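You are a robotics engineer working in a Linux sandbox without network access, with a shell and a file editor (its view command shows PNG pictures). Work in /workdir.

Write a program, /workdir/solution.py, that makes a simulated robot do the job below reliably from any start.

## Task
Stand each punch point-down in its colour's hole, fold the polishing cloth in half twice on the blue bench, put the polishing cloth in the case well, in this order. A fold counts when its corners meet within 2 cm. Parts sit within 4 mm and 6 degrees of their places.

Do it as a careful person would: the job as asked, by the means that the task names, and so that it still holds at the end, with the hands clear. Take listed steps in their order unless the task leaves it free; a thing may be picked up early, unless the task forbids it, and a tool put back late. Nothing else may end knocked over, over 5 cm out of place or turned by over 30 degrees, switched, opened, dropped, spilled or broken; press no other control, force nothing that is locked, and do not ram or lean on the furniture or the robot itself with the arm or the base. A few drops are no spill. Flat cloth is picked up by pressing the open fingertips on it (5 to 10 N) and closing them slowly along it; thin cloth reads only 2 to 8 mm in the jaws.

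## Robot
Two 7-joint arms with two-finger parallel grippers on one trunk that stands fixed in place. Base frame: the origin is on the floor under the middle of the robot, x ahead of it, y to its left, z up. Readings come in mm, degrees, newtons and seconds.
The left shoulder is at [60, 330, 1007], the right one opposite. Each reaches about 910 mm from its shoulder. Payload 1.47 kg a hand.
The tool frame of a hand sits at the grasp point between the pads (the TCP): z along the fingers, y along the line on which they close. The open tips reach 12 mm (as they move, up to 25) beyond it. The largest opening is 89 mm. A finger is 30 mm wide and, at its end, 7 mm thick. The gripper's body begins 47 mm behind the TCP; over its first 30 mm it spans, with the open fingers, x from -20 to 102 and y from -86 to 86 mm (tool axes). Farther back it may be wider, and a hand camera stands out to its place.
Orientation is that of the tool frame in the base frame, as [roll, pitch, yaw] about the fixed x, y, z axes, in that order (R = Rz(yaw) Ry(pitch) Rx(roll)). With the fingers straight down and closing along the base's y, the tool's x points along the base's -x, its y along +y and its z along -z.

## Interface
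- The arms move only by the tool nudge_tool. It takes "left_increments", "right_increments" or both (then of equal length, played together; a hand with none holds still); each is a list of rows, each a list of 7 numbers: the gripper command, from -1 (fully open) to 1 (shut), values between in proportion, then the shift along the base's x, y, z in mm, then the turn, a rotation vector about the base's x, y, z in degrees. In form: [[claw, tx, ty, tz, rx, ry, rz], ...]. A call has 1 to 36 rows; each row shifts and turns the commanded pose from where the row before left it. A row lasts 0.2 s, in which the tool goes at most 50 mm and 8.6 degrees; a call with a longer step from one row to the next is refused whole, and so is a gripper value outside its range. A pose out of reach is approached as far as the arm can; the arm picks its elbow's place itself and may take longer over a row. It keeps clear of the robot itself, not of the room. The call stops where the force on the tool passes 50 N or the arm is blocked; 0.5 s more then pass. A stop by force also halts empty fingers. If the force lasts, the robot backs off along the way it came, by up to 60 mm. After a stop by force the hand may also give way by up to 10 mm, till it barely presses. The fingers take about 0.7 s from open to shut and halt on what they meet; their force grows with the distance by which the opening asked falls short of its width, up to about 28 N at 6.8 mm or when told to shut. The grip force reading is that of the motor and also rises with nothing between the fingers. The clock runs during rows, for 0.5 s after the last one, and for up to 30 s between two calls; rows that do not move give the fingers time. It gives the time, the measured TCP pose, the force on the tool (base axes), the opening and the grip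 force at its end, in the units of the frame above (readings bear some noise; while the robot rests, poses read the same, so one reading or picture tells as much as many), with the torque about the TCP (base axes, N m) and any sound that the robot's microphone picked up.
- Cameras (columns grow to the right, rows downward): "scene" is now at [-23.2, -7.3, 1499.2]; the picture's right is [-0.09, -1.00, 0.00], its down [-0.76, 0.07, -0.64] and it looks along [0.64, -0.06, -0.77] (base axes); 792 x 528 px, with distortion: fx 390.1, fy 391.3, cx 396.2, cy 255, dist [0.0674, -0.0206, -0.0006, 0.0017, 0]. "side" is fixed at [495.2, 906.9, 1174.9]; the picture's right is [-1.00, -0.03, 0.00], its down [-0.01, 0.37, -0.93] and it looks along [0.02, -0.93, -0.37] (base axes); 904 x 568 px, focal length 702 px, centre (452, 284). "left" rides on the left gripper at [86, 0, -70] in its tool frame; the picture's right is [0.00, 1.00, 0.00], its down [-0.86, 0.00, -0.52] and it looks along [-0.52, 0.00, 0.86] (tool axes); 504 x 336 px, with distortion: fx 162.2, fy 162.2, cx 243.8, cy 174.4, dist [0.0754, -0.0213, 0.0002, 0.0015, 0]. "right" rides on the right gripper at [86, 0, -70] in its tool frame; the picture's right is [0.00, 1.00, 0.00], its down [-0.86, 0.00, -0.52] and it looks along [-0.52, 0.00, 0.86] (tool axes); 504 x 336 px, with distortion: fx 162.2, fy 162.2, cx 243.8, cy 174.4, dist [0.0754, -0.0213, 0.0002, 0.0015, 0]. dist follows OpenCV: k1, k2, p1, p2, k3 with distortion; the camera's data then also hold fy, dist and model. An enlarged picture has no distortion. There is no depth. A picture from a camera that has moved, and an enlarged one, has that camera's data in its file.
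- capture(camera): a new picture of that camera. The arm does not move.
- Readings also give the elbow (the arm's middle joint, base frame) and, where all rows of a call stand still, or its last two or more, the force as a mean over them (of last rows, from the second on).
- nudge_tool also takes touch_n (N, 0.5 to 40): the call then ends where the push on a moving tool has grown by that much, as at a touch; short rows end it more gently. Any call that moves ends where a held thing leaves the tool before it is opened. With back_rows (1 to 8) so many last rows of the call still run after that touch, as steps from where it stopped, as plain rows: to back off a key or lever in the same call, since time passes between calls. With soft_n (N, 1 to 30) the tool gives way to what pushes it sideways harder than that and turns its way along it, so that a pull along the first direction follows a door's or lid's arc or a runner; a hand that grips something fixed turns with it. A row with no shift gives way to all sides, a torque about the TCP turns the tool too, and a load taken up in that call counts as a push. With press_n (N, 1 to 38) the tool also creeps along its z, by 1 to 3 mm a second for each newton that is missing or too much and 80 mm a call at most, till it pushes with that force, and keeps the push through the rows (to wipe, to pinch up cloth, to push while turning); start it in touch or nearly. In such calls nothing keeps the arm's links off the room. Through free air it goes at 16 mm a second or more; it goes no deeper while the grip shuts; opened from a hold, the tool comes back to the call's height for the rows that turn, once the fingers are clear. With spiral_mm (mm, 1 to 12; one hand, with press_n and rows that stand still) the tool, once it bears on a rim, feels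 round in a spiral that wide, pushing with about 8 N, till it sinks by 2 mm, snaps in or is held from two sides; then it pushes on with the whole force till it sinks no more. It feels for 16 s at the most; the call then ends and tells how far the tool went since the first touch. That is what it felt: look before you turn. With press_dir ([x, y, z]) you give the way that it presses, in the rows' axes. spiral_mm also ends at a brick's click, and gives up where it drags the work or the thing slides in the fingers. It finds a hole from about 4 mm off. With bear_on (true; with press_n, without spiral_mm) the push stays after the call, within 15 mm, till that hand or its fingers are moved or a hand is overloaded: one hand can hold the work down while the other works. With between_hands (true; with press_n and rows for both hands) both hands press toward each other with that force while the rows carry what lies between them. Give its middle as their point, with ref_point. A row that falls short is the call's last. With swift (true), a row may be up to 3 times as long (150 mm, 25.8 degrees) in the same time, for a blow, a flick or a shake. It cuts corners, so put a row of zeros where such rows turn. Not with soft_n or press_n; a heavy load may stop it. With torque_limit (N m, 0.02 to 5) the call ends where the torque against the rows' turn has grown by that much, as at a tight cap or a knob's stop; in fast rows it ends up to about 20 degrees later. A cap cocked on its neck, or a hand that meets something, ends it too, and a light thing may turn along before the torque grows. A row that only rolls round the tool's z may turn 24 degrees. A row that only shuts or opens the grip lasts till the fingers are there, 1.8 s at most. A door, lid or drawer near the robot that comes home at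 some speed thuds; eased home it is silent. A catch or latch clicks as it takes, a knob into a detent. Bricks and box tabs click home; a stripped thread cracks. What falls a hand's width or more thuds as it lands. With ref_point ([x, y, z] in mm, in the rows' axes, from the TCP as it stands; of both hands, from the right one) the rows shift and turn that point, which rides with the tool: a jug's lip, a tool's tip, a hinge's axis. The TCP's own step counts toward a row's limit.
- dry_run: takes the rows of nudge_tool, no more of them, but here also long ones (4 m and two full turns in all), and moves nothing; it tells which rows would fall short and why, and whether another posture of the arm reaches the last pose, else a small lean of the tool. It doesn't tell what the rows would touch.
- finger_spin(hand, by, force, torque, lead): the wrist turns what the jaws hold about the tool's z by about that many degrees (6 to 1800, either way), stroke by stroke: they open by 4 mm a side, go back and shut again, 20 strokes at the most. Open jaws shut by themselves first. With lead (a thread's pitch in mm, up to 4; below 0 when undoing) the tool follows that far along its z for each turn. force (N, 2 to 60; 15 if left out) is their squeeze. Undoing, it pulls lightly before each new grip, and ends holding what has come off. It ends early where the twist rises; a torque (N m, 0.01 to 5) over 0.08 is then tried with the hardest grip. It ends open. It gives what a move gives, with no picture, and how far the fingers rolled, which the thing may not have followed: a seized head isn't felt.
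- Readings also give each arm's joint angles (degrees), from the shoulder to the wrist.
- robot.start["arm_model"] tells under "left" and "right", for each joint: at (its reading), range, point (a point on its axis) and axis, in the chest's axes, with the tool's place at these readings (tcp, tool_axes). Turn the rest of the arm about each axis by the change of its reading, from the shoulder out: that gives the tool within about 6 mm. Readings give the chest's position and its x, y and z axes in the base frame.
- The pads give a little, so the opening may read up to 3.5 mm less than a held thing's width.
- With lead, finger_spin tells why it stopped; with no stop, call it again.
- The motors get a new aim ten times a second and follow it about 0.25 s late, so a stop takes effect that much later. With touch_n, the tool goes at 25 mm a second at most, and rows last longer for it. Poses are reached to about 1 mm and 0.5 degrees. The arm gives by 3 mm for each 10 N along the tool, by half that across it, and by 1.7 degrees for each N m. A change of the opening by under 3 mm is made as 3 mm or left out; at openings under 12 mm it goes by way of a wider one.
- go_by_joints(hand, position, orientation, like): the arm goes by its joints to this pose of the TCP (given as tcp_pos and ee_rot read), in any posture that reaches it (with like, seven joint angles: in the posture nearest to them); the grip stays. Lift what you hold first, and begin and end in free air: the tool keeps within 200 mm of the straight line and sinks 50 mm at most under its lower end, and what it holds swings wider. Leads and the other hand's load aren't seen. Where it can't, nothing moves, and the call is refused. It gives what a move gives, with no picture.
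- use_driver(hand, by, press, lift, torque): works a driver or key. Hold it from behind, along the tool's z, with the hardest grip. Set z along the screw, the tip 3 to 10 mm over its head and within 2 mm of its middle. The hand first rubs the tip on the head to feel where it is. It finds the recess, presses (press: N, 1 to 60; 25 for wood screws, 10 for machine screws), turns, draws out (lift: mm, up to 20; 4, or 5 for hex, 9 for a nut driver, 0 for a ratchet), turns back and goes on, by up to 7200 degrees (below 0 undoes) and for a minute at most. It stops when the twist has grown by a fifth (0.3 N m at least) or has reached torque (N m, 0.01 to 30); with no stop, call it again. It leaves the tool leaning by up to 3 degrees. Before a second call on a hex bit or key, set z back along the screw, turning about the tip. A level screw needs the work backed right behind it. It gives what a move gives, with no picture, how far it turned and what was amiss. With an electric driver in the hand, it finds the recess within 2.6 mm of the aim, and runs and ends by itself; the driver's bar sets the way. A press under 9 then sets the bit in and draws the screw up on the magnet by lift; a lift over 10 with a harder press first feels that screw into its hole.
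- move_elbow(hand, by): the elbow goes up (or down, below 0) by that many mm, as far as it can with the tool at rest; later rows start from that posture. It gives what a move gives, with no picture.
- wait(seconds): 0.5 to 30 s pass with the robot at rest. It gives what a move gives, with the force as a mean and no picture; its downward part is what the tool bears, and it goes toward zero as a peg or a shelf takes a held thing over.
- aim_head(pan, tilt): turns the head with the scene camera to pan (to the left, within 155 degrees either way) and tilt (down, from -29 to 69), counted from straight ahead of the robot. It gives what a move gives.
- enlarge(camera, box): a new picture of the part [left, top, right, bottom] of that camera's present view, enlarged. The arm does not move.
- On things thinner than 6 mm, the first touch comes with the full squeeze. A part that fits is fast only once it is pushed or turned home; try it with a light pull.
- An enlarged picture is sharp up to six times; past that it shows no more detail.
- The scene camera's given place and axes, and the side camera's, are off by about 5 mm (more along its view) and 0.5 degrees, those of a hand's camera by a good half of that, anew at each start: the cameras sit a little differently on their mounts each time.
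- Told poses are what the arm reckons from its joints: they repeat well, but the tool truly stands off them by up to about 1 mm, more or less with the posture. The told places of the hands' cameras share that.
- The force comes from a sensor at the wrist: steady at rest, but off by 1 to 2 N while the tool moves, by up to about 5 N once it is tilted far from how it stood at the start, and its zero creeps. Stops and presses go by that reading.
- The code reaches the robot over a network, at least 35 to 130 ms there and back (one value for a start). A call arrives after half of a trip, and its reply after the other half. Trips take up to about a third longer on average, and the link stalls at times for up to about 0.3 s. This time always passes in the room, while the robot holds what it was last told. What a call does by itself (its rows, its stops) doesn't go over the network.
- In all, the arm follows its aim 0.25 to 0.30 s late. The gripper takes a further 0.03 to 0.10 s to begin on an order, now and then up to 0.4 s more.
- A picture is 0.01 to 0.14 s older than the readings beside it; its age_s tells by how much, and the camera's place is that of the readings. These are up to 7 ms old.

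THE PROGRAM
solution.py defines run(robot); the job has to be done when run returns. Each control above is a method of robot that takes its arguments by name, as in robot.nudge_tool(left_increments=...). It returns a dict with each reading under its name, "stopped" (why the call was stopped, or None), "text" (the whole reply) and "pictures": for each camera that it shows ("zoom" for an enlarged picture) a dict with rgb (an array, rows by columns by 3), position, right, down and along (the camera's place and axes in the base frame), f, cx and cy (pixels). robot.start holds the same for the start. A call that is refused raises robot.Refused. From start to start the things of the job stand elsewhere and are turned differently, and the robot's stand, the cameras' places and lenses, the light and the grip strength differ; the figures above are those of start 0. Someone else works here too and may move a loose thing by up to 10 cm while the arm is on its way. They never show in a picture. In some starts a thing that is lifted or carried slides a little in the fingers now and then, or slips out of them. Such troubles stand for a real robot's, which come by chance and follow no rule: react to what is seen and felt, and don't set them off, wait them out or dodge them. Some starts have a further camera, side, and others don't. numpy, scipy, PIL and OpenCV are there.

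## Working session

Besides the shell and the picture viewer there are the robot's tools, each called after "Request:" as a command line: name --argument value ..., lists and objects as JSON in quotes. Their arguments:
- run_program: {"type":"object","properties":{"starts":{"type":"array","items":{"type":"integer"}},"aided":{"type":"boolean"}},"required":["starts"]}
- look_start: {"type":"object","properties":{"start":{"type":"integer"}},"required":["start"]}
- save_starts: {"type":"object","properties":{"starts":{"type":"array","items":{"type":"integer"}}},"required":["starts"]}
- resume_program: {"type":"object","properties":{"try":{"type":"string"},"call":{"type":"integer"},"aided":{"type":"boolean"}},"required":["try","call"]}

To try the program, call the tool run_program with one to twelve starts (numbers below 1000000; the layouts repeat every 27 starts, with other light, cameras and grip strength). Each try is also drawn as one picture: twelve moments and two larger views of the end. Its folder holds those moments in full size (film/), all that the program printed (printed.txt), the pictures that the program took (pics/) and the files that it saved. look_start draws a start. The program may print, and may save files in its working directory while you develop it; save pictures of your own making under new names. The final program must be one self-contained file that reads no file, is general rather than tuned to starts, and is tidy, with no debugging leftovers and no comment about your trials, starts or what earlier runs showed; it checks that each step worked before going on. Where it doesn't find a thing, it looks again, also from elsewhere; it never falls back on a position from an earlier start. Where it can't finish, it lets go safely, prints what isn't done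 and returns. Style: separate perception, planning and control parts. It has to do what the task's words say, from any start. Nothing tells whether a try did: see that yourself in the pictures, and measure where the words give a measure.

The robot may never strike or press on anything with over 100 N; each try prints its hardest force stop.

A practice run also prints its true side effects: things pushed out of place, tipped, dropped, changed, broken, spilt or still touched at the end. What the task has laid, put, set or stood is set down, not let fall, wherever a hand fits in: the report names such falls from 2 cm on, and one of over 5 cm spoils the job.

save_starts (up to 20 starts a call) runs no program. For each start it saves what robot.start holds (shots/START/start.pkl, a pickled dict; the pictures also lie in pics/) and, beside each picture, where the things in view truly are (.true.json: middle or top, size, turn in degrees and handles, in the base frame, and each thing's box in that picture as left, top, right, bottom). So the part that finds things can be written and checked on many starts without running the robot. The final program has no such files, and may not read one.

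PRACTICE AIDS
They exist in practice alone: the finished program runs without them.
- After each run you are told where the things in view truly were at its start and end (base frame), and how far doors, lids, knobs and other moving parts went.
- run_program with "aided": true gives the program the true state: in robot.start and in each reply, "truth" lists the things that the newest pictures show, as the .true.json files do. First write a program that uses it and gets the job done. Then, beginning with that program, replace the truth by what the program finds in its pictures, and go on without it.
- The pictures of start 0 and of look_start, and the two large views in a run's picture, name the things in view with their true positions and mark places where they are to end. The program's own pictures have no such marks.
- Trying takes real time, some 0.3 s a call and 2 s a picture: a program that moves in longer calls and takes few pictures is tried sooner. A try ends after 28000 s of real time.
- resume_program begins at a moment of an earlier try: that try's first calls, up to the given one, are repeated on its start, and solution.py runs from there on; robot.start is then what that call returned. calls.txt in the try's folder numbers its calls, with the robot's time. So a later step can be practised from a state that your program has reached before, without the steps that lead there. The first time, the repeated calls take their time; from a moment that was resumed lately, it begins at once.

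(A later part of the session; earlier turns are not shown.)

```bash
cd /workdir; cat src/10_geometry.py src/20_camera.py src/50_plan_reach.py src/52_plan_punch.py src/60_rig.py
```

```text
"""Punches into their holes, then the polishing cloth folded twice and laid in the case well.

Units are mm, degrees and newtons; places are in the robot's base frame.
The file has four parts: geometry, perception, planning and control.
"""
from collections import namedtuple
from contextlib import suppress
from copy import copy
from itertools import combinations, product

import cv2
import numpy as np
from scipy import ndimage, optimize
from scipy.sparse.csgraph import dijkstra
from scipy.spatial.transform import Rotation

LEFT, RIGHT = "left", "right"
SHOULDER = {LEFT: np.array([60.0, 330.0, 1007.0]), RIGHT: np.array([60.0, -330.0, 1007.0])}
OPEN = 89.0                 # widest opening of the jaws
TIP = 25.0                  # the shut fingertips stand this far beyond the TCP
CAMERA_IN_TOOL = np.array([86.0, 0.0, -70.0])
CAMERA_AXIS = np.array([-0.517, 0.0, 0.856])
DOWN = [0.0, 0.0, -1.0]

BENCH_Z = 740.0
CLOTH_SIDE = 295.0

COLOURS = ("white", "yellow", "orange", "red", "pink", "purple", "blue", "green", "black")
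PUNCH_LENGTH = {colour: 112.0 + 4 * i for i, colour in enumerate(COLOURS)}
PUNCH_RADIUS = 6.0
PIN_RADIUS = {colour: 1.0 + 0.5 * i for i, colour in enumerate(COLOURS)}
HEAD_RADIUS = 4.9           # of the flat on the head
SLEEVE = (9.0, 45.0)        # the coloured grip runs between these distances from the head
PITCH = 31.0                # spacing of the holes, in the case and in the rack
HOLE_TOP = BENCH_Z + 62
HOLE_FLOOR = BENCH_Z + 6    # also the floor of the case well
WELL_RIM = BENCH_Z + 32


# ----------------------------------------------------------------------------------------------
# Geometry
# ----------------------------------------------------------------------------------------------

Pose = namedtuple("Pose", "p R")


def unit(angle):
    return np.array([np.cos(np.radians(angle)), np.sin(np.radians(angle))])


def bearing(v):
    return float(np.degrees(np.arctan2(v[1], v[0])))


def wrap(angle, period=360.0):
    return (angle + period / 2) % period - period / 2


def nearest(angle, to, period):
    """The angle, changed by whole periods so that it lies closest to `to`."""
    return to + wrap(angle - to, period)


def length(v):
    return float(np.linalg.norm(v))


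def at_height(xy, z):
    xy = np.asarray(xy, float)[..., :2]
    return np.concatenate([xy, np.broadcast_to(z, xy.shape[:-1])[..., None]], -1)


def circle(centre, radius, z, count=8):
    return at_height(np.asarray(centre)[:2] + radius * unit(np.arange(count) * 360 / count).T, z)


def turn(axis, angle):
    return Rotation.from_euler(axis, angle, degrees=True).as_matrix()


def pointing_down(yaw, pitch=0.0, roll=0.0):
    """Tool axes with the camera side toward `yaw`; the fingers lean toward that side by `pitch`
    and toward yaw + 90 by `roll`."""
    return turn("z", yaw) @ turn("x", roll) @ turn("y", -pitch) @ np.diag([1.0, -1.0, -1.0])


def yaw_of(R):
    return float(np.degrees(np.arctan2(R[0, 1], -R[1, 1])))


def lean_of(R):
    return float(np.degrees(np.arccos(np.clip(-R[2, 2], -1, 1))))


def azimuth(hand, point):
    return bearing(np.asarray(point)[:2] - SHOULDER[hand][:2])


def tip_pose(xy, height, R):
    """The pose that puts the shut fingertips at xy, `height` above the bench."""
    return Pose(at_height(xy, BENCH_Z + height) - TIP * R[:, 2], R)


def tip_of(pose):
    return pose.p + TIP * pose.R[:, 2]


def backed(pose, by):
    """The pose, drawn back along the fingers."""
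    return Pose(pose.p - by * pose.R[:, 2], pose.R)


def tip_reach(opening):
    """How far the fingertips stand beyond the TCP at this opening; they swing on 55 mm links."""
    return np.sqrt(55.0 ** 2 - (opening / 2 - 9.0) ** 2) - 30.0


class Case:
    """The gift case. Its own x runs along the holes from white to black; the well lies toward -y."""

    HALF_LENGTH, BAR_HALF_WIDTH, WELL_MIDDLE, WELL_FRONT, WALL = 148.0, 22.0, -113.0, -210.0, 7.0
    RING = (7.7, 12.6)

    def __init__(self, middle, angle):
        self.middle, self.angle = np.asarray(middle, float), float(angle)
        self.axes = np.array([unit(angle), unit(angle + 90)])

    def place(self, local):
        return self.middle + np.asarray(local, float) @ self.axes

    def local(self, xy):
        return (np.asarray(xy, float)[..., :2] - self.middle) @ self.axes.T

    def hole(self, colour):
        return self.place([(COLOURS.index(colour) - 4) * PITCH, 0])

    @property
    def well(self):
        return self.place([0, self.WELL_MIDDLE])

    @property
    def corners(self):
        x, back, front = self.HALF_LENGTH, self.BAR_HALF_WIDTH, self.WELL_FRONT
        return self.place([[x, back], [-x, back], [-x, front], [x, front]])

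    @property
    def bar(self):
        """Corners of the raised bar that has the holes."""
        return self.place(np.array([[1, 1], [-1, 1], [-1, -1], [1, -1]]) * [self.HALF_LENGTH, self.BAR_HALF_WIDTH])

    def beyond_well(self, xy):
        """How far points lie outside the well's walls; below zero inside."""
        half = [self.HALF_LENGTH - self.WALL, -self.BAR_HALF_WIDTH - self.WELL_MIDDLE]
        return (np.abs(self.local(xy) - [0, self.WELL_MIDDLE]) - half).max(-1)

    def beyond_case(self, xy):
        """How far points lie outside the case; below zero inside."""
        middle = (self.WELL_FRONT + self.BAR_HALF_WIDTH) / 2
        return (np.abs(self.local(xy) - [0, middle]) - [self.HALF_LENGTH, self.BAR_HALF_WIDTH - middle]).max(-1)

    @property
    def left_end(self):
        return float(self.corners[:, 1].max())


def head_height(colour):
    """Height of the head of a punch that stands in a hole."""
    return HOLE_FLOOR + PUNCH_LENGTH[colour]


def row_holes(middle, angle):
    return middle + np.outer(np.arange(-4, 5) * PITCH, unit(angle))


# ----------------------------------------------------------------------------------------------
# Perception: pictures in, places out
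# ----------------------------------------------------------------------------------------------

class Picture:
    """A picture with its camera."""

    def __init__(self, data):
        self.rgb = np.asarray(data["rgb"], np.float32)
        self.position = np.array(data["position"], float)
        self.axes = np.array([data["right"], data["down"], data["along"]], float)
        self.focal = np.array([data["f"], data.get("fy") or data["f"]], float)
        self.centre = np.array([data["cx"], data["cy"]], float)
        self.dist = data.get("dist")
        self.size = np.array(self.rgb.shape[1::-1])

    def project(self, points):
        local = (np.asarray(points, float) - self.position) @ self.axes.T
        depth = np.maximum(local[..., 2], 1e-3)
        x, y = local[..., 0] / depth, local[..., 1] / depth
        if self.dist is not None:
            k1, k2, p1, p2, k3 = self.dist
            r = np.minimum(x * x + y * y, 4.0)
            gain = 1 + k1 * r + k2 * r ** 2 + k3 * r ** 3
            x, y = (x * gain + 2 * p1 * x * y + p2 * (r + 2 * x * x),
                    y * gain + p1 * (r + 2 * y * y) + 2 * p2 * x * y)
        return np.stack([x, y], -1) * self.focal + self.centre

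    def meet(self, seen_at, other):
        """Where the rays to these points end on their level if the camera truly stands like `other`."""
        rays = (seen_at - self.position) @ self.axes.T @ other.axes
        return other.position + rays * ((seen_at[..., 2] - other.position[2]) / rays[..., 2])[..., None]

    def frame(self, points):
        """The smallest box of the picture's shape that holds the points."""
        uv = self.project(points)
        low, high = uv.min(0), uv.max(0)
        half = self.size / 2 * np.clip(((high - low) / self.size).max(), 1 / 6, 1)
        middle = np.clip((low + high) / 2, half, self.size - half)
        return [*(middle - half), *(middle + half)]

    def shifted(self, error):
        """The same picture, its camera moved (mm) and turned (degrees) along its own axes."""
        other = copy(self)
        other.position = self.position + error[:3] @ self.axes
        other.axes = self.axes @ Rotation.from_rotvec(error[3:] @ self.axes, degrees=True).as_matrix().T
        return other

    def sample(self, points):
        """Colours at a grid of points in space; black outside the picture."""
        uv = np.clip(self.project(points), -9, 9999).astype(np.float32)
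        return cv2.remap(self.rgb, uv[..., 0], uv[..., 1], cv2.INTER_LINEAR)


class TopView:
    """A picture redrawn on a level plane: rows run along x, columns along y."""

    def __init__(self, picture, centre, half, z, cell=1.0):
        count = int(2 * half / cell)
        self.cell = cell
        self.origin = np.asarray(centre, float)[:2] - (count - 1) * cell / 2
        self.xy = self.origin + cell * np.stack(np.indices((count, count)), -1)
        self.rgb = picture.sample(at_height(self.xy, z))

    def inside(self, points):
        """Mask of the convex patch that the points span."""
        cells = np.int32(np.round((points - self.origin) / self.cell))[:, ::-1]
        return cv2.fillConvexPoly(np.zeros(self.rgb.shape[:2], np.uint8), cv2.convexHull(cells.copy()), 1) > 0

    def contour(self, mask):
        """Counter-clockwise outline of the largest patch in the mask, or None."""
        found, _ = cv2.findContours(mask.astype(np.uint8), cv2.RETR_EXTERNAL, cv2.CHAIN_APPROX_NONE)
        if not found:
            return None
        points = self.origin + self.cell * max(found, key=cv2.contourArea)[:, 0, ::-1]
        return points if cv2.contourArea(points.astype(np.float32), True) > 0 else points[::-1]


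def best_match(view, image, pattern, angles, measure=cv2.TM_CCOEFF_NORMED, within=np.inf):
    """(likeness, middle, angle) of the place where an image drawn on the view looks most like the pattern,
    no farther from the view's middle than `within`."""
    count = len(image)
    offsets = np.indices(count + 1 - np.array(pattern.shape[:2])) - (count - np.array(pattern.shape[:2]))[:, None, None] / 2
    allowed = np.uint8(view.cell * np.hypot(*offsets) <= within)
    best = (-np.inf, None, None)
    for angle in angles:
        spin = cv2.getRotationMatrix2D(((count - 1) / 2,) * 2, float(angle), 1.0)
        turned = cv2.warpAffine(image, spin, (count, count), flags=cv2.WARP_INVERSE_MAP | cv2.INTER_LINEAR)
        _, likeness, _, corner = cv2.minMaxLoc(cv2.matchTemplate(turned, pattern, measure), allowed)
        if likeness > best[0]:
            column, row = spin @ [corner[0] + (pattern.shape[1] - 1) / 2, corner[1] + (pattern.shape[0] - 1) / 2, 1]
            best = (likeness, view.origin + view.cell * np.array([row, column]), float(angle))
    return best


def pattern_grid(half_length, half_width, cell):
    rows, columns = (np.arange(-int(half / cell), int(half / cell) + 1) * cell for half in (half_length, half_width))
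    return np.stack(np.meshgrid(rows, columns, indexing="ij"), -1)


def oblong_pattern(half_size, margin, cell):
    grid = np.abs(pattern_grid(*(half_size + margin), cell))
    return np.clip((half_size - grid) / cell + 0.5, 0, 1).prod(-1).astype(np.float32)


def edge_strength(picture, points, normals):
    """0 to 1 for each set of points: how plainly the colour changes across them."""
    inside, outside = (np.sqrt(picture.sample(points + side * normals) + 12) for side in (-1, 1))
    return np.tanh(np.linalg.norm(inside - outside, axis=-1) / 2).mean(-1)


def snap(picture, points, normals, reach):
    """(strength, shift): the level shift, within reach, that lays a model's edges on the picture's."""
    shift = np.zeros(3)
    for half, step in ((reach, 0.5), (0.6, 0.1)):
        shifts = shift + at_height(pattern_grid(half, half, step).reshape(-1, 2), 0)
        strength = edge_strength(picture, points + shifts[:, None], normals)
        shift = shifts[np.argmax(strength)]
    return float(strength.max()), shift[:2]


# ----------------------------------------------------------------------------------------------
# Planning: places in, poses out
# ----------------------------------------------------------------------------------------------

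WRIST_REACH = 618.0


def wrist_of(hand, pose):
    """Where the forearm ends at this pose."""
    along = pose.R[:, 2]
    to_flange = pose.p - 247 * along - SHOULDER[hand]
    across = to_flange - along * (to_flange @ along)
    return SHOULDER[hand] + to_flange - 76 * across / length(across)


def stretch(hand, pose):
    """Distance from the shoulder to the wrist that this pose asks for."""
    return length(wrist_of(hand, pose) - SHOULDER[hand])


def reachable(hand, pose, margin=0.0, most_swivel=150.0):
    swivel = abs(wrap(yaw_of(pose.R) - azimuth(hand, pose.p)))
    return stretch(hand, pose) < WRIST_REACH - margin and swivel < most_swivel


def hand_boxes(opening):
    """The gripper as boxes (low, high) in the tool frame; it is the same on both sides of y = 0."""
    tip, gap = tip_reach(opening), opening / 2
    boxes = [((-15.5, gap, tip - far), (15.5, gap + 7 + 0.4 * far, tip - near))
             for near, far in ((0, 8), (8, 16), (16, 26), (26, 40), (40, 72))]
    boxes += [((-20, 0, -77), (20, gap + 44, -47)),      # knuckles
              ((20, 0, -100), (102, 48, -47)),           # camera
              ((-42, 0, -250), (42, 64, -77)),           # housing
              ((-80, 0, -165), (0, 35, -95))]            # connector
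    return np.array(boxes, float)


def clearance(pose, opening, points):
    """Least distance from the gripper to the points."""
    if len(points) == 0:
        return np.inf
    local = (points - pose.p) @ pose.R
    local[:, 1] = np.abs(local[:, 1])
    boxes = hand_boxes(opening)[:, None]
    outside = np.maximum(np.maximum(boxes[:, :, 0] - local, local - boxes[:, :, 1]), 0)
    return float(np.sqrt((outside ** 2).sum(-1).min()))


def punch_points(standing):
    """Points on the surface of standing punches, given as {colour: xy}."""
    rings = [circle(xy, PUNCH_RADIUS + 0.3, head_height(colour) - drop)
             for colour, xy in standing.items() for drop in (0, 7, 15, 30, 50)]
    return np.concatenate(rings) if rings else np.empty((0, 3))


def viewpoint(hand, target, distance, yaw, pitch):
    """A pose whose camera looks at the target from that distance, drawn in toward the arm if need be."""
    R = pointing_down(yaw, pitch)
    pose = Pose(np.asarray(target, float) - R @ (distance * CAMERA_AXIS + CAMERA_IN_TOOL), R)
    inward = -at_height(unit(azimuth(hand, pose.p)), 0)
    for _ in range(40):
        if stretch(hand, pose) < WRIST_REACH - 10:
            break
        pose = Pose(pose.p + 10 * inward, R)
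    return pose


FINGER_ROOM = 19.0          # opening with which the fingers pass along a punch
CARRY_HEIGHT = HOLE_TOP + 16


class Hold(namedtuple("Hold", "pitch offset depth inset", defaults=[0.0])):
    """How a punch sits between the pads: `depth` below its head, its axis passes `offset` from their
    middle and `inset` from their end; it hangs upright while the fingers lean by `pitch`."""

    def pose(self, xy, head_z, yaw):
        R = pointing_down(yaw, self.pitch)
        return Pose(at_height(xy, head_z - self.depth) - R @ [self.offset, 0, TIP - self.inset], R)

    def axis(self, pose):
        return (pose.p + pose.R @ [self.offset, 0, TIP - self.inset])[:2]


def best_yaw(hold, colour, xy, obstacles, yaws):
    """(clearance, yaw) for working at a hole with this hold; no yaw if it is out of reach."""
    raised = CARRY_HEIGHT + PUNCH_LENGTH[colour]
    choices = [(min(clearance(hold.pose(xy, head_height(colour), yaw), FINGER_ROOM, obstacles), 7.0)
                - 0.004 * abs(wrap(yaw - azimuth(RIGHT, xy))), yaw)
               for yaw in yaws if reachable(RIGHT, hold.pose(xy, raised, yaw))]
    return max(choices, default=(-np.inf, None))


def yaw_at_rack(hold, colour, rack, obstacles):
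    """The jaws close across the rack's row, or nearly so."""
    along = nearest(rack.angle, azimuth(RIGHT, rack.punches[colour]), 180)
    return best_yaw(hold, colour, rack.punches[colour], obstacles, along + np.arange(-20, 21, 10))


def yaw_at_case(hold, colour, case, obstacles):
    return best_yaw(hold, colour, case.hole(colour), obstacles, case.angle + np.arange(0, 360, 7.5))


def plan_hold(colour, rack, case, obstacles):
    """The deepest and most upright hold that reaches both holes and clears the other punches."""
    best_value, best = -np.inf, None
    for pitch in range(0, 56, 5):
        for offset, depth in product((0, -6, -11), (34, 28, 23, 19, 16)):
            hold = Hold(pitch, offset, depth)
            merit = 0.12 * depth + 0.06 * offset - 0.03 * pitch
            if merit + 5 <= best_value or offset + depth * np.sin(np.radians(pitch)) > 16:
                continue
            free = min(yaw_at_rack(hold, colour, rack, obstacles)[0], yaw_at_case(hold, colour, case, obstacles)[0], 5)
            if free + merit > best_value:
                best_value, best = free + merit, hold
    return best


def carry_route(start, goal, rows, standing):
    """Waypoints that take a hanging punch round the standing ones. `rows` holds (middle, angle) of
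    the rack's and the case's row of holes."""
    nodes = [start, goal]
    for end, (middle, angle) in zip((start, goal), rows):
        nodes += [end + side * 45 * unit(angle + 90) for side in (-1, 1)]
        nodes += [middle + along * unit(angle) + across * unit(angle + 90)
                  for along, across in product((-170, 170), (-45, 45))]
    farthest = max(length(end - SHOULDER[RIGHT][:2]) for end in (start, goal)) + 20
    nodes = np.array([node for node in nodes if length(node - SHOULDER[RIGHT][:2]) < farthest])
    cost = np.zeros((len(nodes),) * 2)
    for i, k in combinations(range(len(nodes)), 2):
        line = np.linspace(nodes[i], nodes[k], 80)
        gap = min((np.linalg.norm(line - xy, axis=1).min() for xy in standing), default=np.inf)
        cost[i, k] = length(nodes[i] - nodes[k]) + 20 + 200 * max(0, 29 - gap)
    previous = dijkstra(cost, directed=False, indices=1, return_predecessors=True)[1]
    route = [previous[0]]
    while route[-1] != 1:
        route.append(previous[route[-1]])
    return nodes[route]


# ----------------------------------------------------------------------------------------------
# Control
# ----------------------------------------------------------------------------------------------

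class Failed(Exception):
    """A step of the job could not be done."""


def jaw_command(opening):
    return float(np.clip(1 - 2 * opening / OPEN, -1, 1))


def swing(hand, start, goal):
    """The turn from start to goal as (change of yaw, change of lean); the yaw goes the way round
    that keeps the wrist within its range."""
    yaws = [nearest(yaw_of(pose.R), azimuth(hand, pose.p), 360) for pose in (start, goal)]
    lean = turn("z", -yaws[1]) @ goal.R @ (turn("z", -yaws[0]) @ start.R).T
    return yaws[1] - yaws[0], Rotation.from_matrix(lean).as_rotvec(degrees=True)


def rows_needed(hand, start, goal, step):
    yaw, lean = swing(hand, start, goal)
    return int(max(1, np.ceil(length(goal.p - start.p) / step), np.ceil(np.hypot(yaw, length(lean)) / 8)))


def increments(hand, start, goal, count):
    yaw, lean = swing(hand, start, goal)
    first = yaw_of(start.R)
    axes = [turn("z", first + yaw * s) @ Rotation.from_rotvec(lean * s, degrees=True).as_matrix()
            @ turn("z", -first) @ start.R for s in np.linspace(0, 1, count + 1)]
    return [[*(goal.p - start.p) / count, *Rotation.from_matrix(b @ a.T).as_rotvec(degrees=True)]
            for a, b in zip(axes, axes[1:])]


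class Rig:
    """The robot's controls, in terms of poses, openings and pictures."""

    STILL = [0.0] * 6

    def __init__(self, robot):
        self.robot = robot
        self.state = robot.start
        self.opening = {hand: OPEN for hand in SHOULDER}
        self.mount_error = {hand: np.zeros(6) for hand in SHOULDER}
        self.wide = {}

    def pose(self, hand):
        R = Rotation.from_euler("xyz", self.state[f"{hand}_ee_rot"], degrees=True).as_matrix()
        return Pose(np.array(self.state[f"{hand}_tcp_pos"], float), R)

    def force(self, hand):
        return np.array(self.state[f"{hand}_contact_force"], float)

    def width(self, hand):
        return self.state[f"{hand}_gripper_width"]

    def squeeze(self, hand):
        return self.state[f"{hand}_finger_force"]

    def play(self, rows, **options):
        """Runs rows of [opening, shift, turn] for one or both hands; tells why it stopped, if it did."""
        count = max(map(len, rows.values()))
        for first in range(0, count, 36):
            part = {hand: own[first:first + 36] for hand, own in rows.items()}
            self.opening.update({hand: own[-1][0] for hand, own in part.items()})
            self.state = self.robot.nudge_tool(**options, **{
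                f"{hand}_increments": [[jaw_command(row[0]), *map(float, row[1:])] for row in own]
                for hand, own in part.items()})
            if self.state["stopped"]:
                break
        return self.state["stopped"]

    def move(self, ways, step=48.0, **options):
        """Takes each hand through its list of poses, leg by leg together."""
        rows = {hand: [] for hand in ways}
        at = {hand: self.pose(hand) for hand in ways}
        for leg in range(max(map(len, ways.values()))):
            goal = {hand: way[min(leg, len(way) - 1)] for hand, way in ways.items()}
            count = max(rows_needed(hand, at[hand], goal[hand], step) for hand in ways)
            for hand in ways:
                rows[hand] += [[self.opening[hand], *row] for row in increments(hand, at[hand], goal[hand], count)]
            at = goal
        return self.play(rows, **options)

    def go(self, hand, *poses, opening=None, **options):
        if opening is not None:
            self.opening[hand] = opening
        return self.move({hand: poses}, **options)

    def arrived(self, hand, pose, within=8.0):
        return length(self.pose(hand).p - pose.p) < within

    def can_go(self, hand, *poses):
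        """Whether the arm would get through these poses."""
        rows = []
        for start, goal in zip((self.pose(hand), *poses), poses):
            rows += [[0.0, *map(float, row)]
                     for row in increments(hand, start, goal, -(-rows_needed(hand, start, goal, 150) // 3))]
        try:
            return "every row is in reach" in self.robot.dry_run(**{f"{hand}_increments": rows})["text"]
        except self.robot.Refused:
            return False

    def holds_punch(self, hand):
        return self.opening[hand] == 0 and 1.5 < self.width(hand) < 16

    def raised(self, hand, by):
        pose = self.pose(hand)
        return Pose(pose.p + [0, 0, by], pose.R)

    def jaws(self, hands, *openings, **options):
        return self.play({hand: [[opening, *self.STILL] for opening in openings] for hand in hands}, **options)

    def rest(self, hand, pose):
        """Goes by the joints, which also unwinds the arm into its usual posture."""
        angles = Rotation.from_matrix(pose.R).as_euler("xyz", degrees=True)
        try:
            self.state = self.robot.go_by_joints(hand=hand, position=pose.p.tolist(), orientation=angles.tolist(),
                                                 like=[0, -10, 0, 100, 0, 90, 0])
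        except self.robot.Refused:
            self.go(hand, pose)

    def _picture(self, camera, data):
        picture = Picture(data)
        return picture.shifted(self.mount_error[camera]) if camera in SHOULDER else picture

    def capture(self, camera):
        data = self.robot.capture(camera=camera)["pictures"][camera]
        self.wide[camera] = Picture(data), self.pose(camera) if camera in SHOULDER else None
        return self._picture(camera, data)

    def look(self, camera, points):
        """An enlarged picture that just holds these points."""
        if camera not in self.wide:
            self.capture(camera)
        wide, then = self.wide[camera]
        if then is not None:
            now = self.pose(camera)
            points = (points - now.p) @ now.R @ then.R.T + then.p
        box = [int(round(edge)) for edge in wide.frame(points)]
        return self._picture(camera, self.robot.enlarge(camera=camera, box=box)["pictures"]["zoom"])
```

```bash
cd /workdir; cat src/30_cloth_seen.py src/54_plan_cloth.py
```

```text
def is_cloth(rgb):
    r, g, b = np.moveaxis(cv2.GaussianBlur(rgb, (0, 0), 0.7), -1, 0)
    return (g - b > 0.25 * g + 4) & (g > 0.62 * r)


Corner = namedtuple("Corner", "point inward index doubt")
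Box = namedtuple("Box", "centre angle size")


class Outline:
    """The cloth's silhouette on the bench, as counter-clockwise points 1 mm apart."""

    def __init__(self, contour):
        smooth = ndimage.gaussian_filter1d(contour, 1.2, axis=0, mode="wrap")
        closed = np.vstack([smooth, smooth[:1]])
        run = np.r_[0, np.cumsum(np.linalg.norm(np.diff(closed, axis=0), axis=1))]
        steps = np.arange(0, run[-1], 1.0)
        self.points = np.stack([np.interp(steps, run, closed[:, i]) for i in (0, 1)], 1)
        moments = cv2.moments(self.points.astype(np.float32))
        self.area = moments["m00"]
        self.centre = np.array([moments["m10"], moments["m01"]]) / self.area
        self.corners = self._corners()

    def arc(self, start, stop):
        return self.points.take(np.arange(start, stop), axis=0, mode="wrap")

    def _turning(self, span):
        ahead = np.roll(self.points, -span, 0) - self.points
        behind = self.points - np.roll(self.points, span, 0)
        return wrap(np.degrees(np.arctan2(*ahead.T[::-1]) - np.arctan2(*behind.T[::-1])))

    def _corners(self):
        """Convex bends of the outline. A real corner of the cloth is a crisp right angle with
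        straight sides; `doubt` grows as a bend departs from that."""
        fine, medium, coarse = self._turning(8), self._turning(22), self._turning(45)
        strength = fine + medium
        peaks = (strength == ndimage.maximum_filter1d(strength, 41, mode="wrap")) & (medium > 28)
        found = []
        for i in np.flatnonzero(peaks):
            ends = self.arc(i - 25, i + 26)[[0, -1]]
            chord = bearing(ends[1] - ends[0])
            doubt = (0.4 * abs(fine[i] - 82) + 0.4 * abs(medium[i] - 87) + 0.3 * abs(coarse[i] - 89))
            found.append(Corner(self.points[i], chord + 90, int(i), float(doubt)))
        return found

    def box(self, facing=0.0):
        """The smallest rectangle round the outline, its own x as near to `facing` as can be."""
        centre, size, angle = cv2.minAreaRect(self.points.astype(np.float32))
        quarters = round((facing - angle) / 90)
        return Box(np.array(centre), angle + 90 * quarters, np.roll(size, quarters))

    def lengthwise(self):
        """That rectangle with its own x along its longer sides."""
        box = self.box()
        return box if box.size[0] > box.size[1] else self.box(wrap(box.angle + 90, 180))

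    def extreme(self, direction):
        return self.points[np.argmax(self.points @ unit(direction))]


def outline_of(view, mask):
    contour = view.contour(ndimage.binary_opening(mask, iterations=2))
    if contour is None or cv2.contourArea(contour.astype(np.float32)) < 0.06 * CLOTH_SIDE ** 2:
        return None
    return Outline(contour)


def hidden_by(solid, picture, view, z):
    """Mask of what a convex solid covers of the view, which is drawn at height z."""
    drop = (solid[:, 2:] - z) / (picture.position[2] - solid[:, 2:])
    return view.inside(solid[:, :2] + drop * (solid[:, :2] - picture.position[:2]))


def find_cloth(picture, around, half, case):
    """Outline of the cloth on the bench near `around`. What the case covers is left out."""
    view = TopView(picture, around, half, BENCH_Z + 2, cell=max(0.5, half / 400))
    solid = np.r_[at_height(case.corners, BENCH_Z + 2), at_height(case.corners, WELL_RIM),
                  at_height(case.bar, HOLE_TOP)]
    covered = ndimage.binary_dilation(hidden_by(solid, picture, view, BENCH_Z + 2), iterations=int(5 / view.cell))
    return outline_of(view, is_cloth(view.rgb) & ~covered)


def find_cloth_in_case(picture, case):
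    """Outline of the cloth if it lies in or on the case, whose wood is redder; else None."""
    view = TopView(picture, case.well, 300, HOLE_FLOOR + 4, cell=0.75)
    red, green, _ = np.moveaxis(cv2.GaussianBlur(view.rgb, (0, 0), 1.0), -1, 0)
    mask = is_cloth(view.rgb) & (green > 0.73 * red)
    label = np.r_[at_height(case.bar[2:], HOLE_FLOOR + 4), at_height(case.bar[2:], HOLE_TOP)]
    cloth = outline_of(view, mask & ~hidden_by(label, picture, view, HOLE_FLOOR + 4))
    return cloth if cloth is not None and case.beyond_case(cloth.points).min() < -12 else None


def is_flat(cloth):
    """Whether the outline is the full square, with no corner tucked in."""
    angle = cloth.box().angle
    corners = np.array([cloth.extreme(angle + 45 + 90 * k) for k in range(4)])
    sides = np.linalg.norm(corners - np.roll(corners, 1, 0), axis=1)
    note("flat?", "%.3f" % (cloth.area / CLOTH_SIDE ** 2), sides)
    return cloth.area > 0.915 * CLOTH_SIDE ** 2 and sides.min() > CLOTH_SIDE - 22


def is_folded(cloth, times):
    """Whether the outline is the trim rectangle of a cloth folded that often. Layers that miss one
    another by 2 cm would widen it by at least 1 cm."""
    size = np.sort(cloth.box().size)
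    excess = size - [CLOTH_SIDE / 2, CLOTH_SIDE / times]
    note("folded?", excess, "%.3f" % (cloth.area / size.prod()))
    return -14 < excess.min() and excess.max() < 14 and cloth.area > 0.9 * size.prod()


def middle_line(cloth, angle):
    """(centre, angle, length) of the line that halves the flat cloth, square to about that angle."""
    left, right = ((cloth.extreme(angle + side * 45) + cloth.extreme(angle + side * 135)) / 2 for side in (1, -1))
    return (left + right) / 2, bearing(left - right) - 90, length(left - right)


def far_side(cloth, origin, heading):
    """How far from `origin` the middle of the outline's side toward `heading` lies."""
    along, across = np.array([unit(heading), unit(heading + 90)]) @ (cloth.points - origin).T
    along = along[np.abs(across) < max(45, np.abs(across).min() + 1)]
    return float(np.median(along[along > along.max() - 30]))


def find_bench_edge(picture, around, half):
    """The x of the bench's near edge."""
    view = TopView(picture, around, half, BENCH_Z, cell=half / 150)
    seen = view.rgb.sum(-1) > 0
    blue = ((unlike_bench(view.rgb) < 0.5) & seen).sum(1) / np.maximum(seen.sum(1), 1)
    rise = ndimage.gaussian_filter1d(blue, 3, order=1)
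    return float(view.xy[np.argmax(rise), 0, 0]) if blue.max() - blue.min() > 0.4 else None


WRIST_NEAR = 185.0
TRAVEL_HEIGHT = BENCH_Z + 185
SHOVE_OPENING = 80.0
PINCH_OPENING = 50.0
RIDGE_WIDTH = 13.0          # closing further under pressure would tuck a second pleat in
PINCH_INSET = {LEFT: 18.0, RIGHT: 25.0}     # the right hand leans, and touches with its tips' near corners
GRIP_DEPTH = 22.0           # how much of an edge the jaws take
GRIP_GAP = 6.0              # between the fingertips and the bench's edge
PAGE_RUN_ON = 10.0          # an end that is let go upright falls forward by that much
EDGE_LANE = {LEFT: 600.0, RIGHT: 90.0}      # the y at which a hand has room to work level with the bench's edge
GRIP_LEAN = {LEFT: 48.0, RIGHT: 44.0}
DRAW_ANGLE = -15.0          # cloth drawn square over the bench's edge may catch on it
DRAWN_TO = np.array([222.0, -77.0])         # where the cloth's middle comes to lie, from the edge and the lane
FOLD_ANGLE = -55.0          # the way that one of its sides then faces


def in_reach(hand, pose_at, leans):
    """The first of the leans at which the wrist is neither too far from the shoulder nor too near."""
    for lean in leans:
        pose = pose_at(lean)
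        if WRIST_NEAR < stretch(hand, pose) < WRIST_REACH - 8:
            break
    return pose


LEANS = sorted(range(-30, 56), key=abs)


def leaning(hand, xy, height, R):
    """Shut fingertips at xy, tilted from R along the arm no more than the reach demands."""
    along = turn("z", azimuth(hand, xy))
    return in_reach(hand, lambda lean: tip_pose(xy, height, along @ turn("y", -lean) @ along.T @ R), LEANS)


def pitched(hand, xy, height, yaw):
    """Like `leaning`, but with both fingertips level."""
    return in_reach(hand, lambda pitch: tip_pose(xy, height, pointing_down(yaw, pitch)), LEANS)


def aloft(hand, pose, extra=0.0):
    """The pose, raised until the fingertips pass over everything."""
    tip = tip_of(pose)
    return leaning(hand, tip, max(TRAVEL_HEIGHT + extra, tip[2]) - BENCH_Z, pose.R)


def edgewise(heading, lean):
    """Tool axes for holding a sheet by its faces: the fingers lean toward `heading` and the jaws
    close in the upright plane of that heading."""
    return pointing_down(heading + 90, 0, -lean)


def tip_height(pose, opening):
    """How far the lowest point of the fingers stands above the bench."""
    corners = np.array([[x, side * (opening / 2 + 5), tip_reach(opening)] for x in (-11, 11) for side in (-1, 1)])
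    return float((pose.p + corners @ pose.R.T)[:, 2].min() - BENCH_Z)


def with_tips_at(pose, opening, height):
    return Pose(pose.p + [0, 0, height - tip_height(pose, opening)], pose.R)


def case_points(case):
    """Points on the case's rim and bar, and on the punches in it."""
    def outline(corners, z):
        return at_height(np.concatenate(np.linspace(corners, np.roll(corners, 1, 0), 24)), z)

    return np.r_[outline(case.corners, WELL_RIM), outline(case.bar, HOLE_TOP),
                 punch_points({colour: case.hole(colour) for colour in COLOURS})]


def room(hand, poses, opening, obstacles):
    """The least clearance along the poses; below zero if one is out of reach."""
    return min(clearance(pose, opening, obstacles) if reachable(hand, pose, 0, 160) else -50.0 for pose in poses)


def plan_shove(middle, goal, by, obstacles):
    """Poses for two fingertips of the left hand that slide cloth from `middle` to `goal` and turn it by
    that angle, or None. They press off its middle only where they must."""
    spots = [np.zeros(2)] + [off * unit(bearing(goal - middle) + side) for off in (35, 70) for side in (0, 60, -60)]
    for most, spot, swivel in product((32, 50), spots, sorted(range(-135, 136, 15), key=abs)):
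        start, end = middle + spot, goal + turn("z", by)[:2, :2] @ spot
        yaw = azimuth(LEFT, (start + end) / 2) + swivel - by / 2
        way = [pitched(LEFT, start + share * (end - start), 0, yaw + share * by) for share in np.linspace(0, 1, 5)]
        if max(lean_of(pose.R) for pose in way) < most and room(LEFT, way, SHOVE_OPENING, obstacles) > 10:
            return way
    return None


def choose_corner(cloth, just_hung):
    """The bend of the outline that is likeliest to be a free corner. After a hanging, it is to be a
    neighbour of the corner that was pinned, so that the pleats of that hanging are pulled apart."""
    pinned = cloth.extreme(DRAW_ANGLE)

    def doubt(corner):
        return corner.doubt + just_hung * 0.2 * min(abs(length(corner.point - pinned) - CLOTH_SIDE), 100)

    return min(cloth.corners, key=doubt)


def lift_way(hand, grip, heading, height):
    """Poses that raise an edge gripped at the bench's edge until the cloth hangs over the bench."""
    return [leaning(hand, grip + [x, 0], up, edgewise(heading, lean))
            for x, up, lean in ((10, 45, GRIP_LEAN[hand] - 10), (70, 150, 15), (120, height, 0))]


def plan_hang(corner, edge, lane):
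    """Two lists of poses for a pin on the corner. The first pushes the cloth off the bench's edge and
    sweeps along it till all of the cloth hangs; the second draws it back up, which irons it out."""
    start, brink = corner.point + 26 * unit(corner.inward), edge + 18
    askew = wrap(corner.inward - 180 - 0.7 * DRAW_ANGLE)
    off = [(start + [brink, start[1]]) / 2, [brink, start[1]]] + [[brink, lane + y] for y in (180, 40, -110, 0)]
    back = [[brink, lane] + along * unit(DRAW_ANGLE) for along in (100, 200, 300, 400)]
    off, back = ([leaning(LEFT, np.array(xy), 0, pointing_down(-askew / 2)) for xy in way] for way in (off, back))
    return [leaning(LEFT, start, 0, pointing_down(askew / 2))] + off, back


def iron_way(tip, outward):
    """Poses that bring the shut fingertips down on a corner from within, and wipe out over its tip."""
    R = pointing_down(nearest(outward + 90, azimuth(LEFT, tip), 180))
    return [with_tips_at(leaning(LEFT, tip + along * unit(outward), 0, R), 0, height)
            for along, height in ((-24, 50), (-24, 20), (-10, 5), (0, 5))]


def tent_ways(centre, angle, span, back):
    """For each hand, poses that pinch the cloth's middle line, lift it till both halves hang, draw
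    `back`, and lay the halves down together toward `angle`."""
    spots = {hand: centre + (span / 2 - PINCH_INSET[hand]) * unit(angle + side)
             for hand, side in ((LEFT, 90), (RIGHT, -90))}
    stations = [(0, 0), (0, 60), (0, 155), (-back, 150), (5 - back, 125), (80 - back, 55), (130 - back, 16),
                (145 - back, 10)]
    return {hand: [pitched(hand, spot + along * unit(angle), height, angle + 90) for along, height in stations]
            for hand, spot in spots.items()}


def plan_tent(centre, angle, span, obstacles, margin):
    """The tent ways that ask the least lean of the right hand and leave it room, or None."""
    choices = [tent_ways(centre, angle, span, back) for back in (80, 60, 40, 20, 0, 100)]
    choices = [ways for ways in choices if all(room(hand, way, PINCH_OPENING, obstacles) > margin
                                               for hand, way in ways.items())]
    return min(choices, key=lambda ways: round(max(lean_of(pose.R) for pose in ways[RIGHT]) / 5), default=None)


def plan_lane(case, edge):
    """The y at which to hang the cloth over the edge. Drawn up from there, it comes to lie as near to
    the right hand as the case allows, but no nearer than that hand needs."""
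    obstacles = case_points(case)
    axes = np.array([unit(FOLD_ANGLE), unit(FOLD_ANGLE + 90)])
    for lane in np.arange(634 - 0.62 * edge, 600, 10):
        centre = np.array([edge, lane]) + DRAWN_TO
        if (np.abs((obstacles[:, :2] - centre) @ axes.T).max(1).min() > CLOTH_SIDE / 2 + 20
                and plan_tent(centre, FOLD_ANGLE, CLOTH_SIDE, obstacles, 22)):
            break
    return float(lane)


def grip_spot(box, edge):
    """Where the fingertips meet on the middle line of cloth that juts over the bench's edge."""
    return box.centre + (edge - GRIP_GAP - box.centre[0]) / unit(box.angle)[0] * unit(box.angle)


def scoop_way(hand, grip, heading, thickness):
    """(opening, pose) pairs that bring the near fingertip under jutting cloth, even if it droops, raise
    it, and close the far finger on it."""
    R = edgewise(heading, GRIP_LEAN[hand])
    upward = R[:, 1] * np.sign(R[2, 1])
    return [(opening, Pose(at_height(grip - back * unit(heading), BENCH_Z + height) + opening / 2 * upward
                           - tip_reach(opening) * R[:, 2], R))
            for opening, back, height in ((80, 50, 90), (80, 50, -24), (80, 2, -24), (80, 2, -10), (62, 2, 0),
                                          (44, 2, 1), (26, 2, 1), (thickness + 8, 2, 1), (thickness, 2, 1))]


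def page_turn(grip, heading, span):
    """Poses that carry the strip's near end, held at `grip`, up over the middle and down `span` farther on.
    The first three raise it and leave the strip slack, so that it is not drawn along."""
    span -= PAGE_RUN_ON
    stations = [(20, 38, 38), (52, 80, 20), (120, 112, 0), (0.72 * span, 98, -8), (0.93 * span, 50, -10), (span, 14, -10)]
    return [leaning(LEFT, grip + along * unit(heading), height, edgewise(heading, lean))
            for along, height, lean in stations]


def lay_way(hand, case, heading, flip):
    """Poses that set the folded cloth's free end down at that end of the well which lies toward `heading`
    (in the case's frame), and draw it along until all its layers trail. With a flip of 180 degrees
    it comes to lie on its other face."""
    heading += case.angle
    stations = [(140, 290, 45), (140, 105, 55), (70, 75, 50), (0, 40, 42), (-35, 24, 37), (-60, 18, 35)]
    return [leaning(hand, case.well + along * unit(heading), height, edgewise(heading, lean) @ turn("z", flip))
            for along, height, lean in stations]


def plan_lay(case, edge):
    """(hand, heading, flip) for laying the cloth along the well, its held edge as level as can be
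    and the fingers leaning toward its free end."""
    obstacles, choices = case_points(case), []
    passage = obstacles[obstacles[:, 1] > EDGE_LANE[RIGHT] - 100, 0].min(initial=np.inf) - edge
    toll = {LEFT: 0, RIGHT: 9 + max(0, 135 - passage) + max(0, 275 - edge)}
    for hand, heading, flip in product((LEFT, RIGHT), (0, 180), (0, 180)):
        way = lay_way(hand, case, heading, flip)
        skew = max(np.degrees(np.arcsin(abs(pose.R[2, 0]))) for pose in way[1:])
        upright = 35 - np.degrees(np.arcsin(way[-1].R[:2, 2] @ unit(case.angle + heading)))
        wrist = min(np.linalg.norm(obstacles - wrist_of(hand, pose), axis=1).min() for pose in way)
        free = min(room(hand, way, 0, obstacles), wrist - 75)
        choices.append((skew + upright / 2 + 6 * max(0, 10 - free) + toll[hand] + flip / 60, hand, heading, flip))
    return min(choices)[1:]


def plan_fetch(cloth, case):
    """(hand, pose) for pinching cloth that lies in or on the case, where its support is level; or None."""
    grid = cloth.centre + pattern_grid(150, 150, 25).reshape(-1, 2)
    inset = np.array([cv2.pointPolygonTest(cloth.points.astype(np.float32), tuple(xy), True) for xy in grid])
    level = np.maximum(-case.beyond_well(grid), case.beyond_case(grid))
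    obstacles = case_points(case)
    for spot in grid[np.argsort(-np.minimum(inset, level - 15))[:12]]:
        for most, hand, swivel in product((25, 50), (LEFT, RIGHT), sorted(range(-120, 121, 20), key=abs)):
            pose = pitched(hand, spot, HOLE_FLOOR - BENCH_Z, azimuth(hand, spot) + swivel)
            if lean_of(pose.R) < most and room(hand, [pose], PINCH_OPENING, obstacles) > 8:
                return hand, pose
    return None
```

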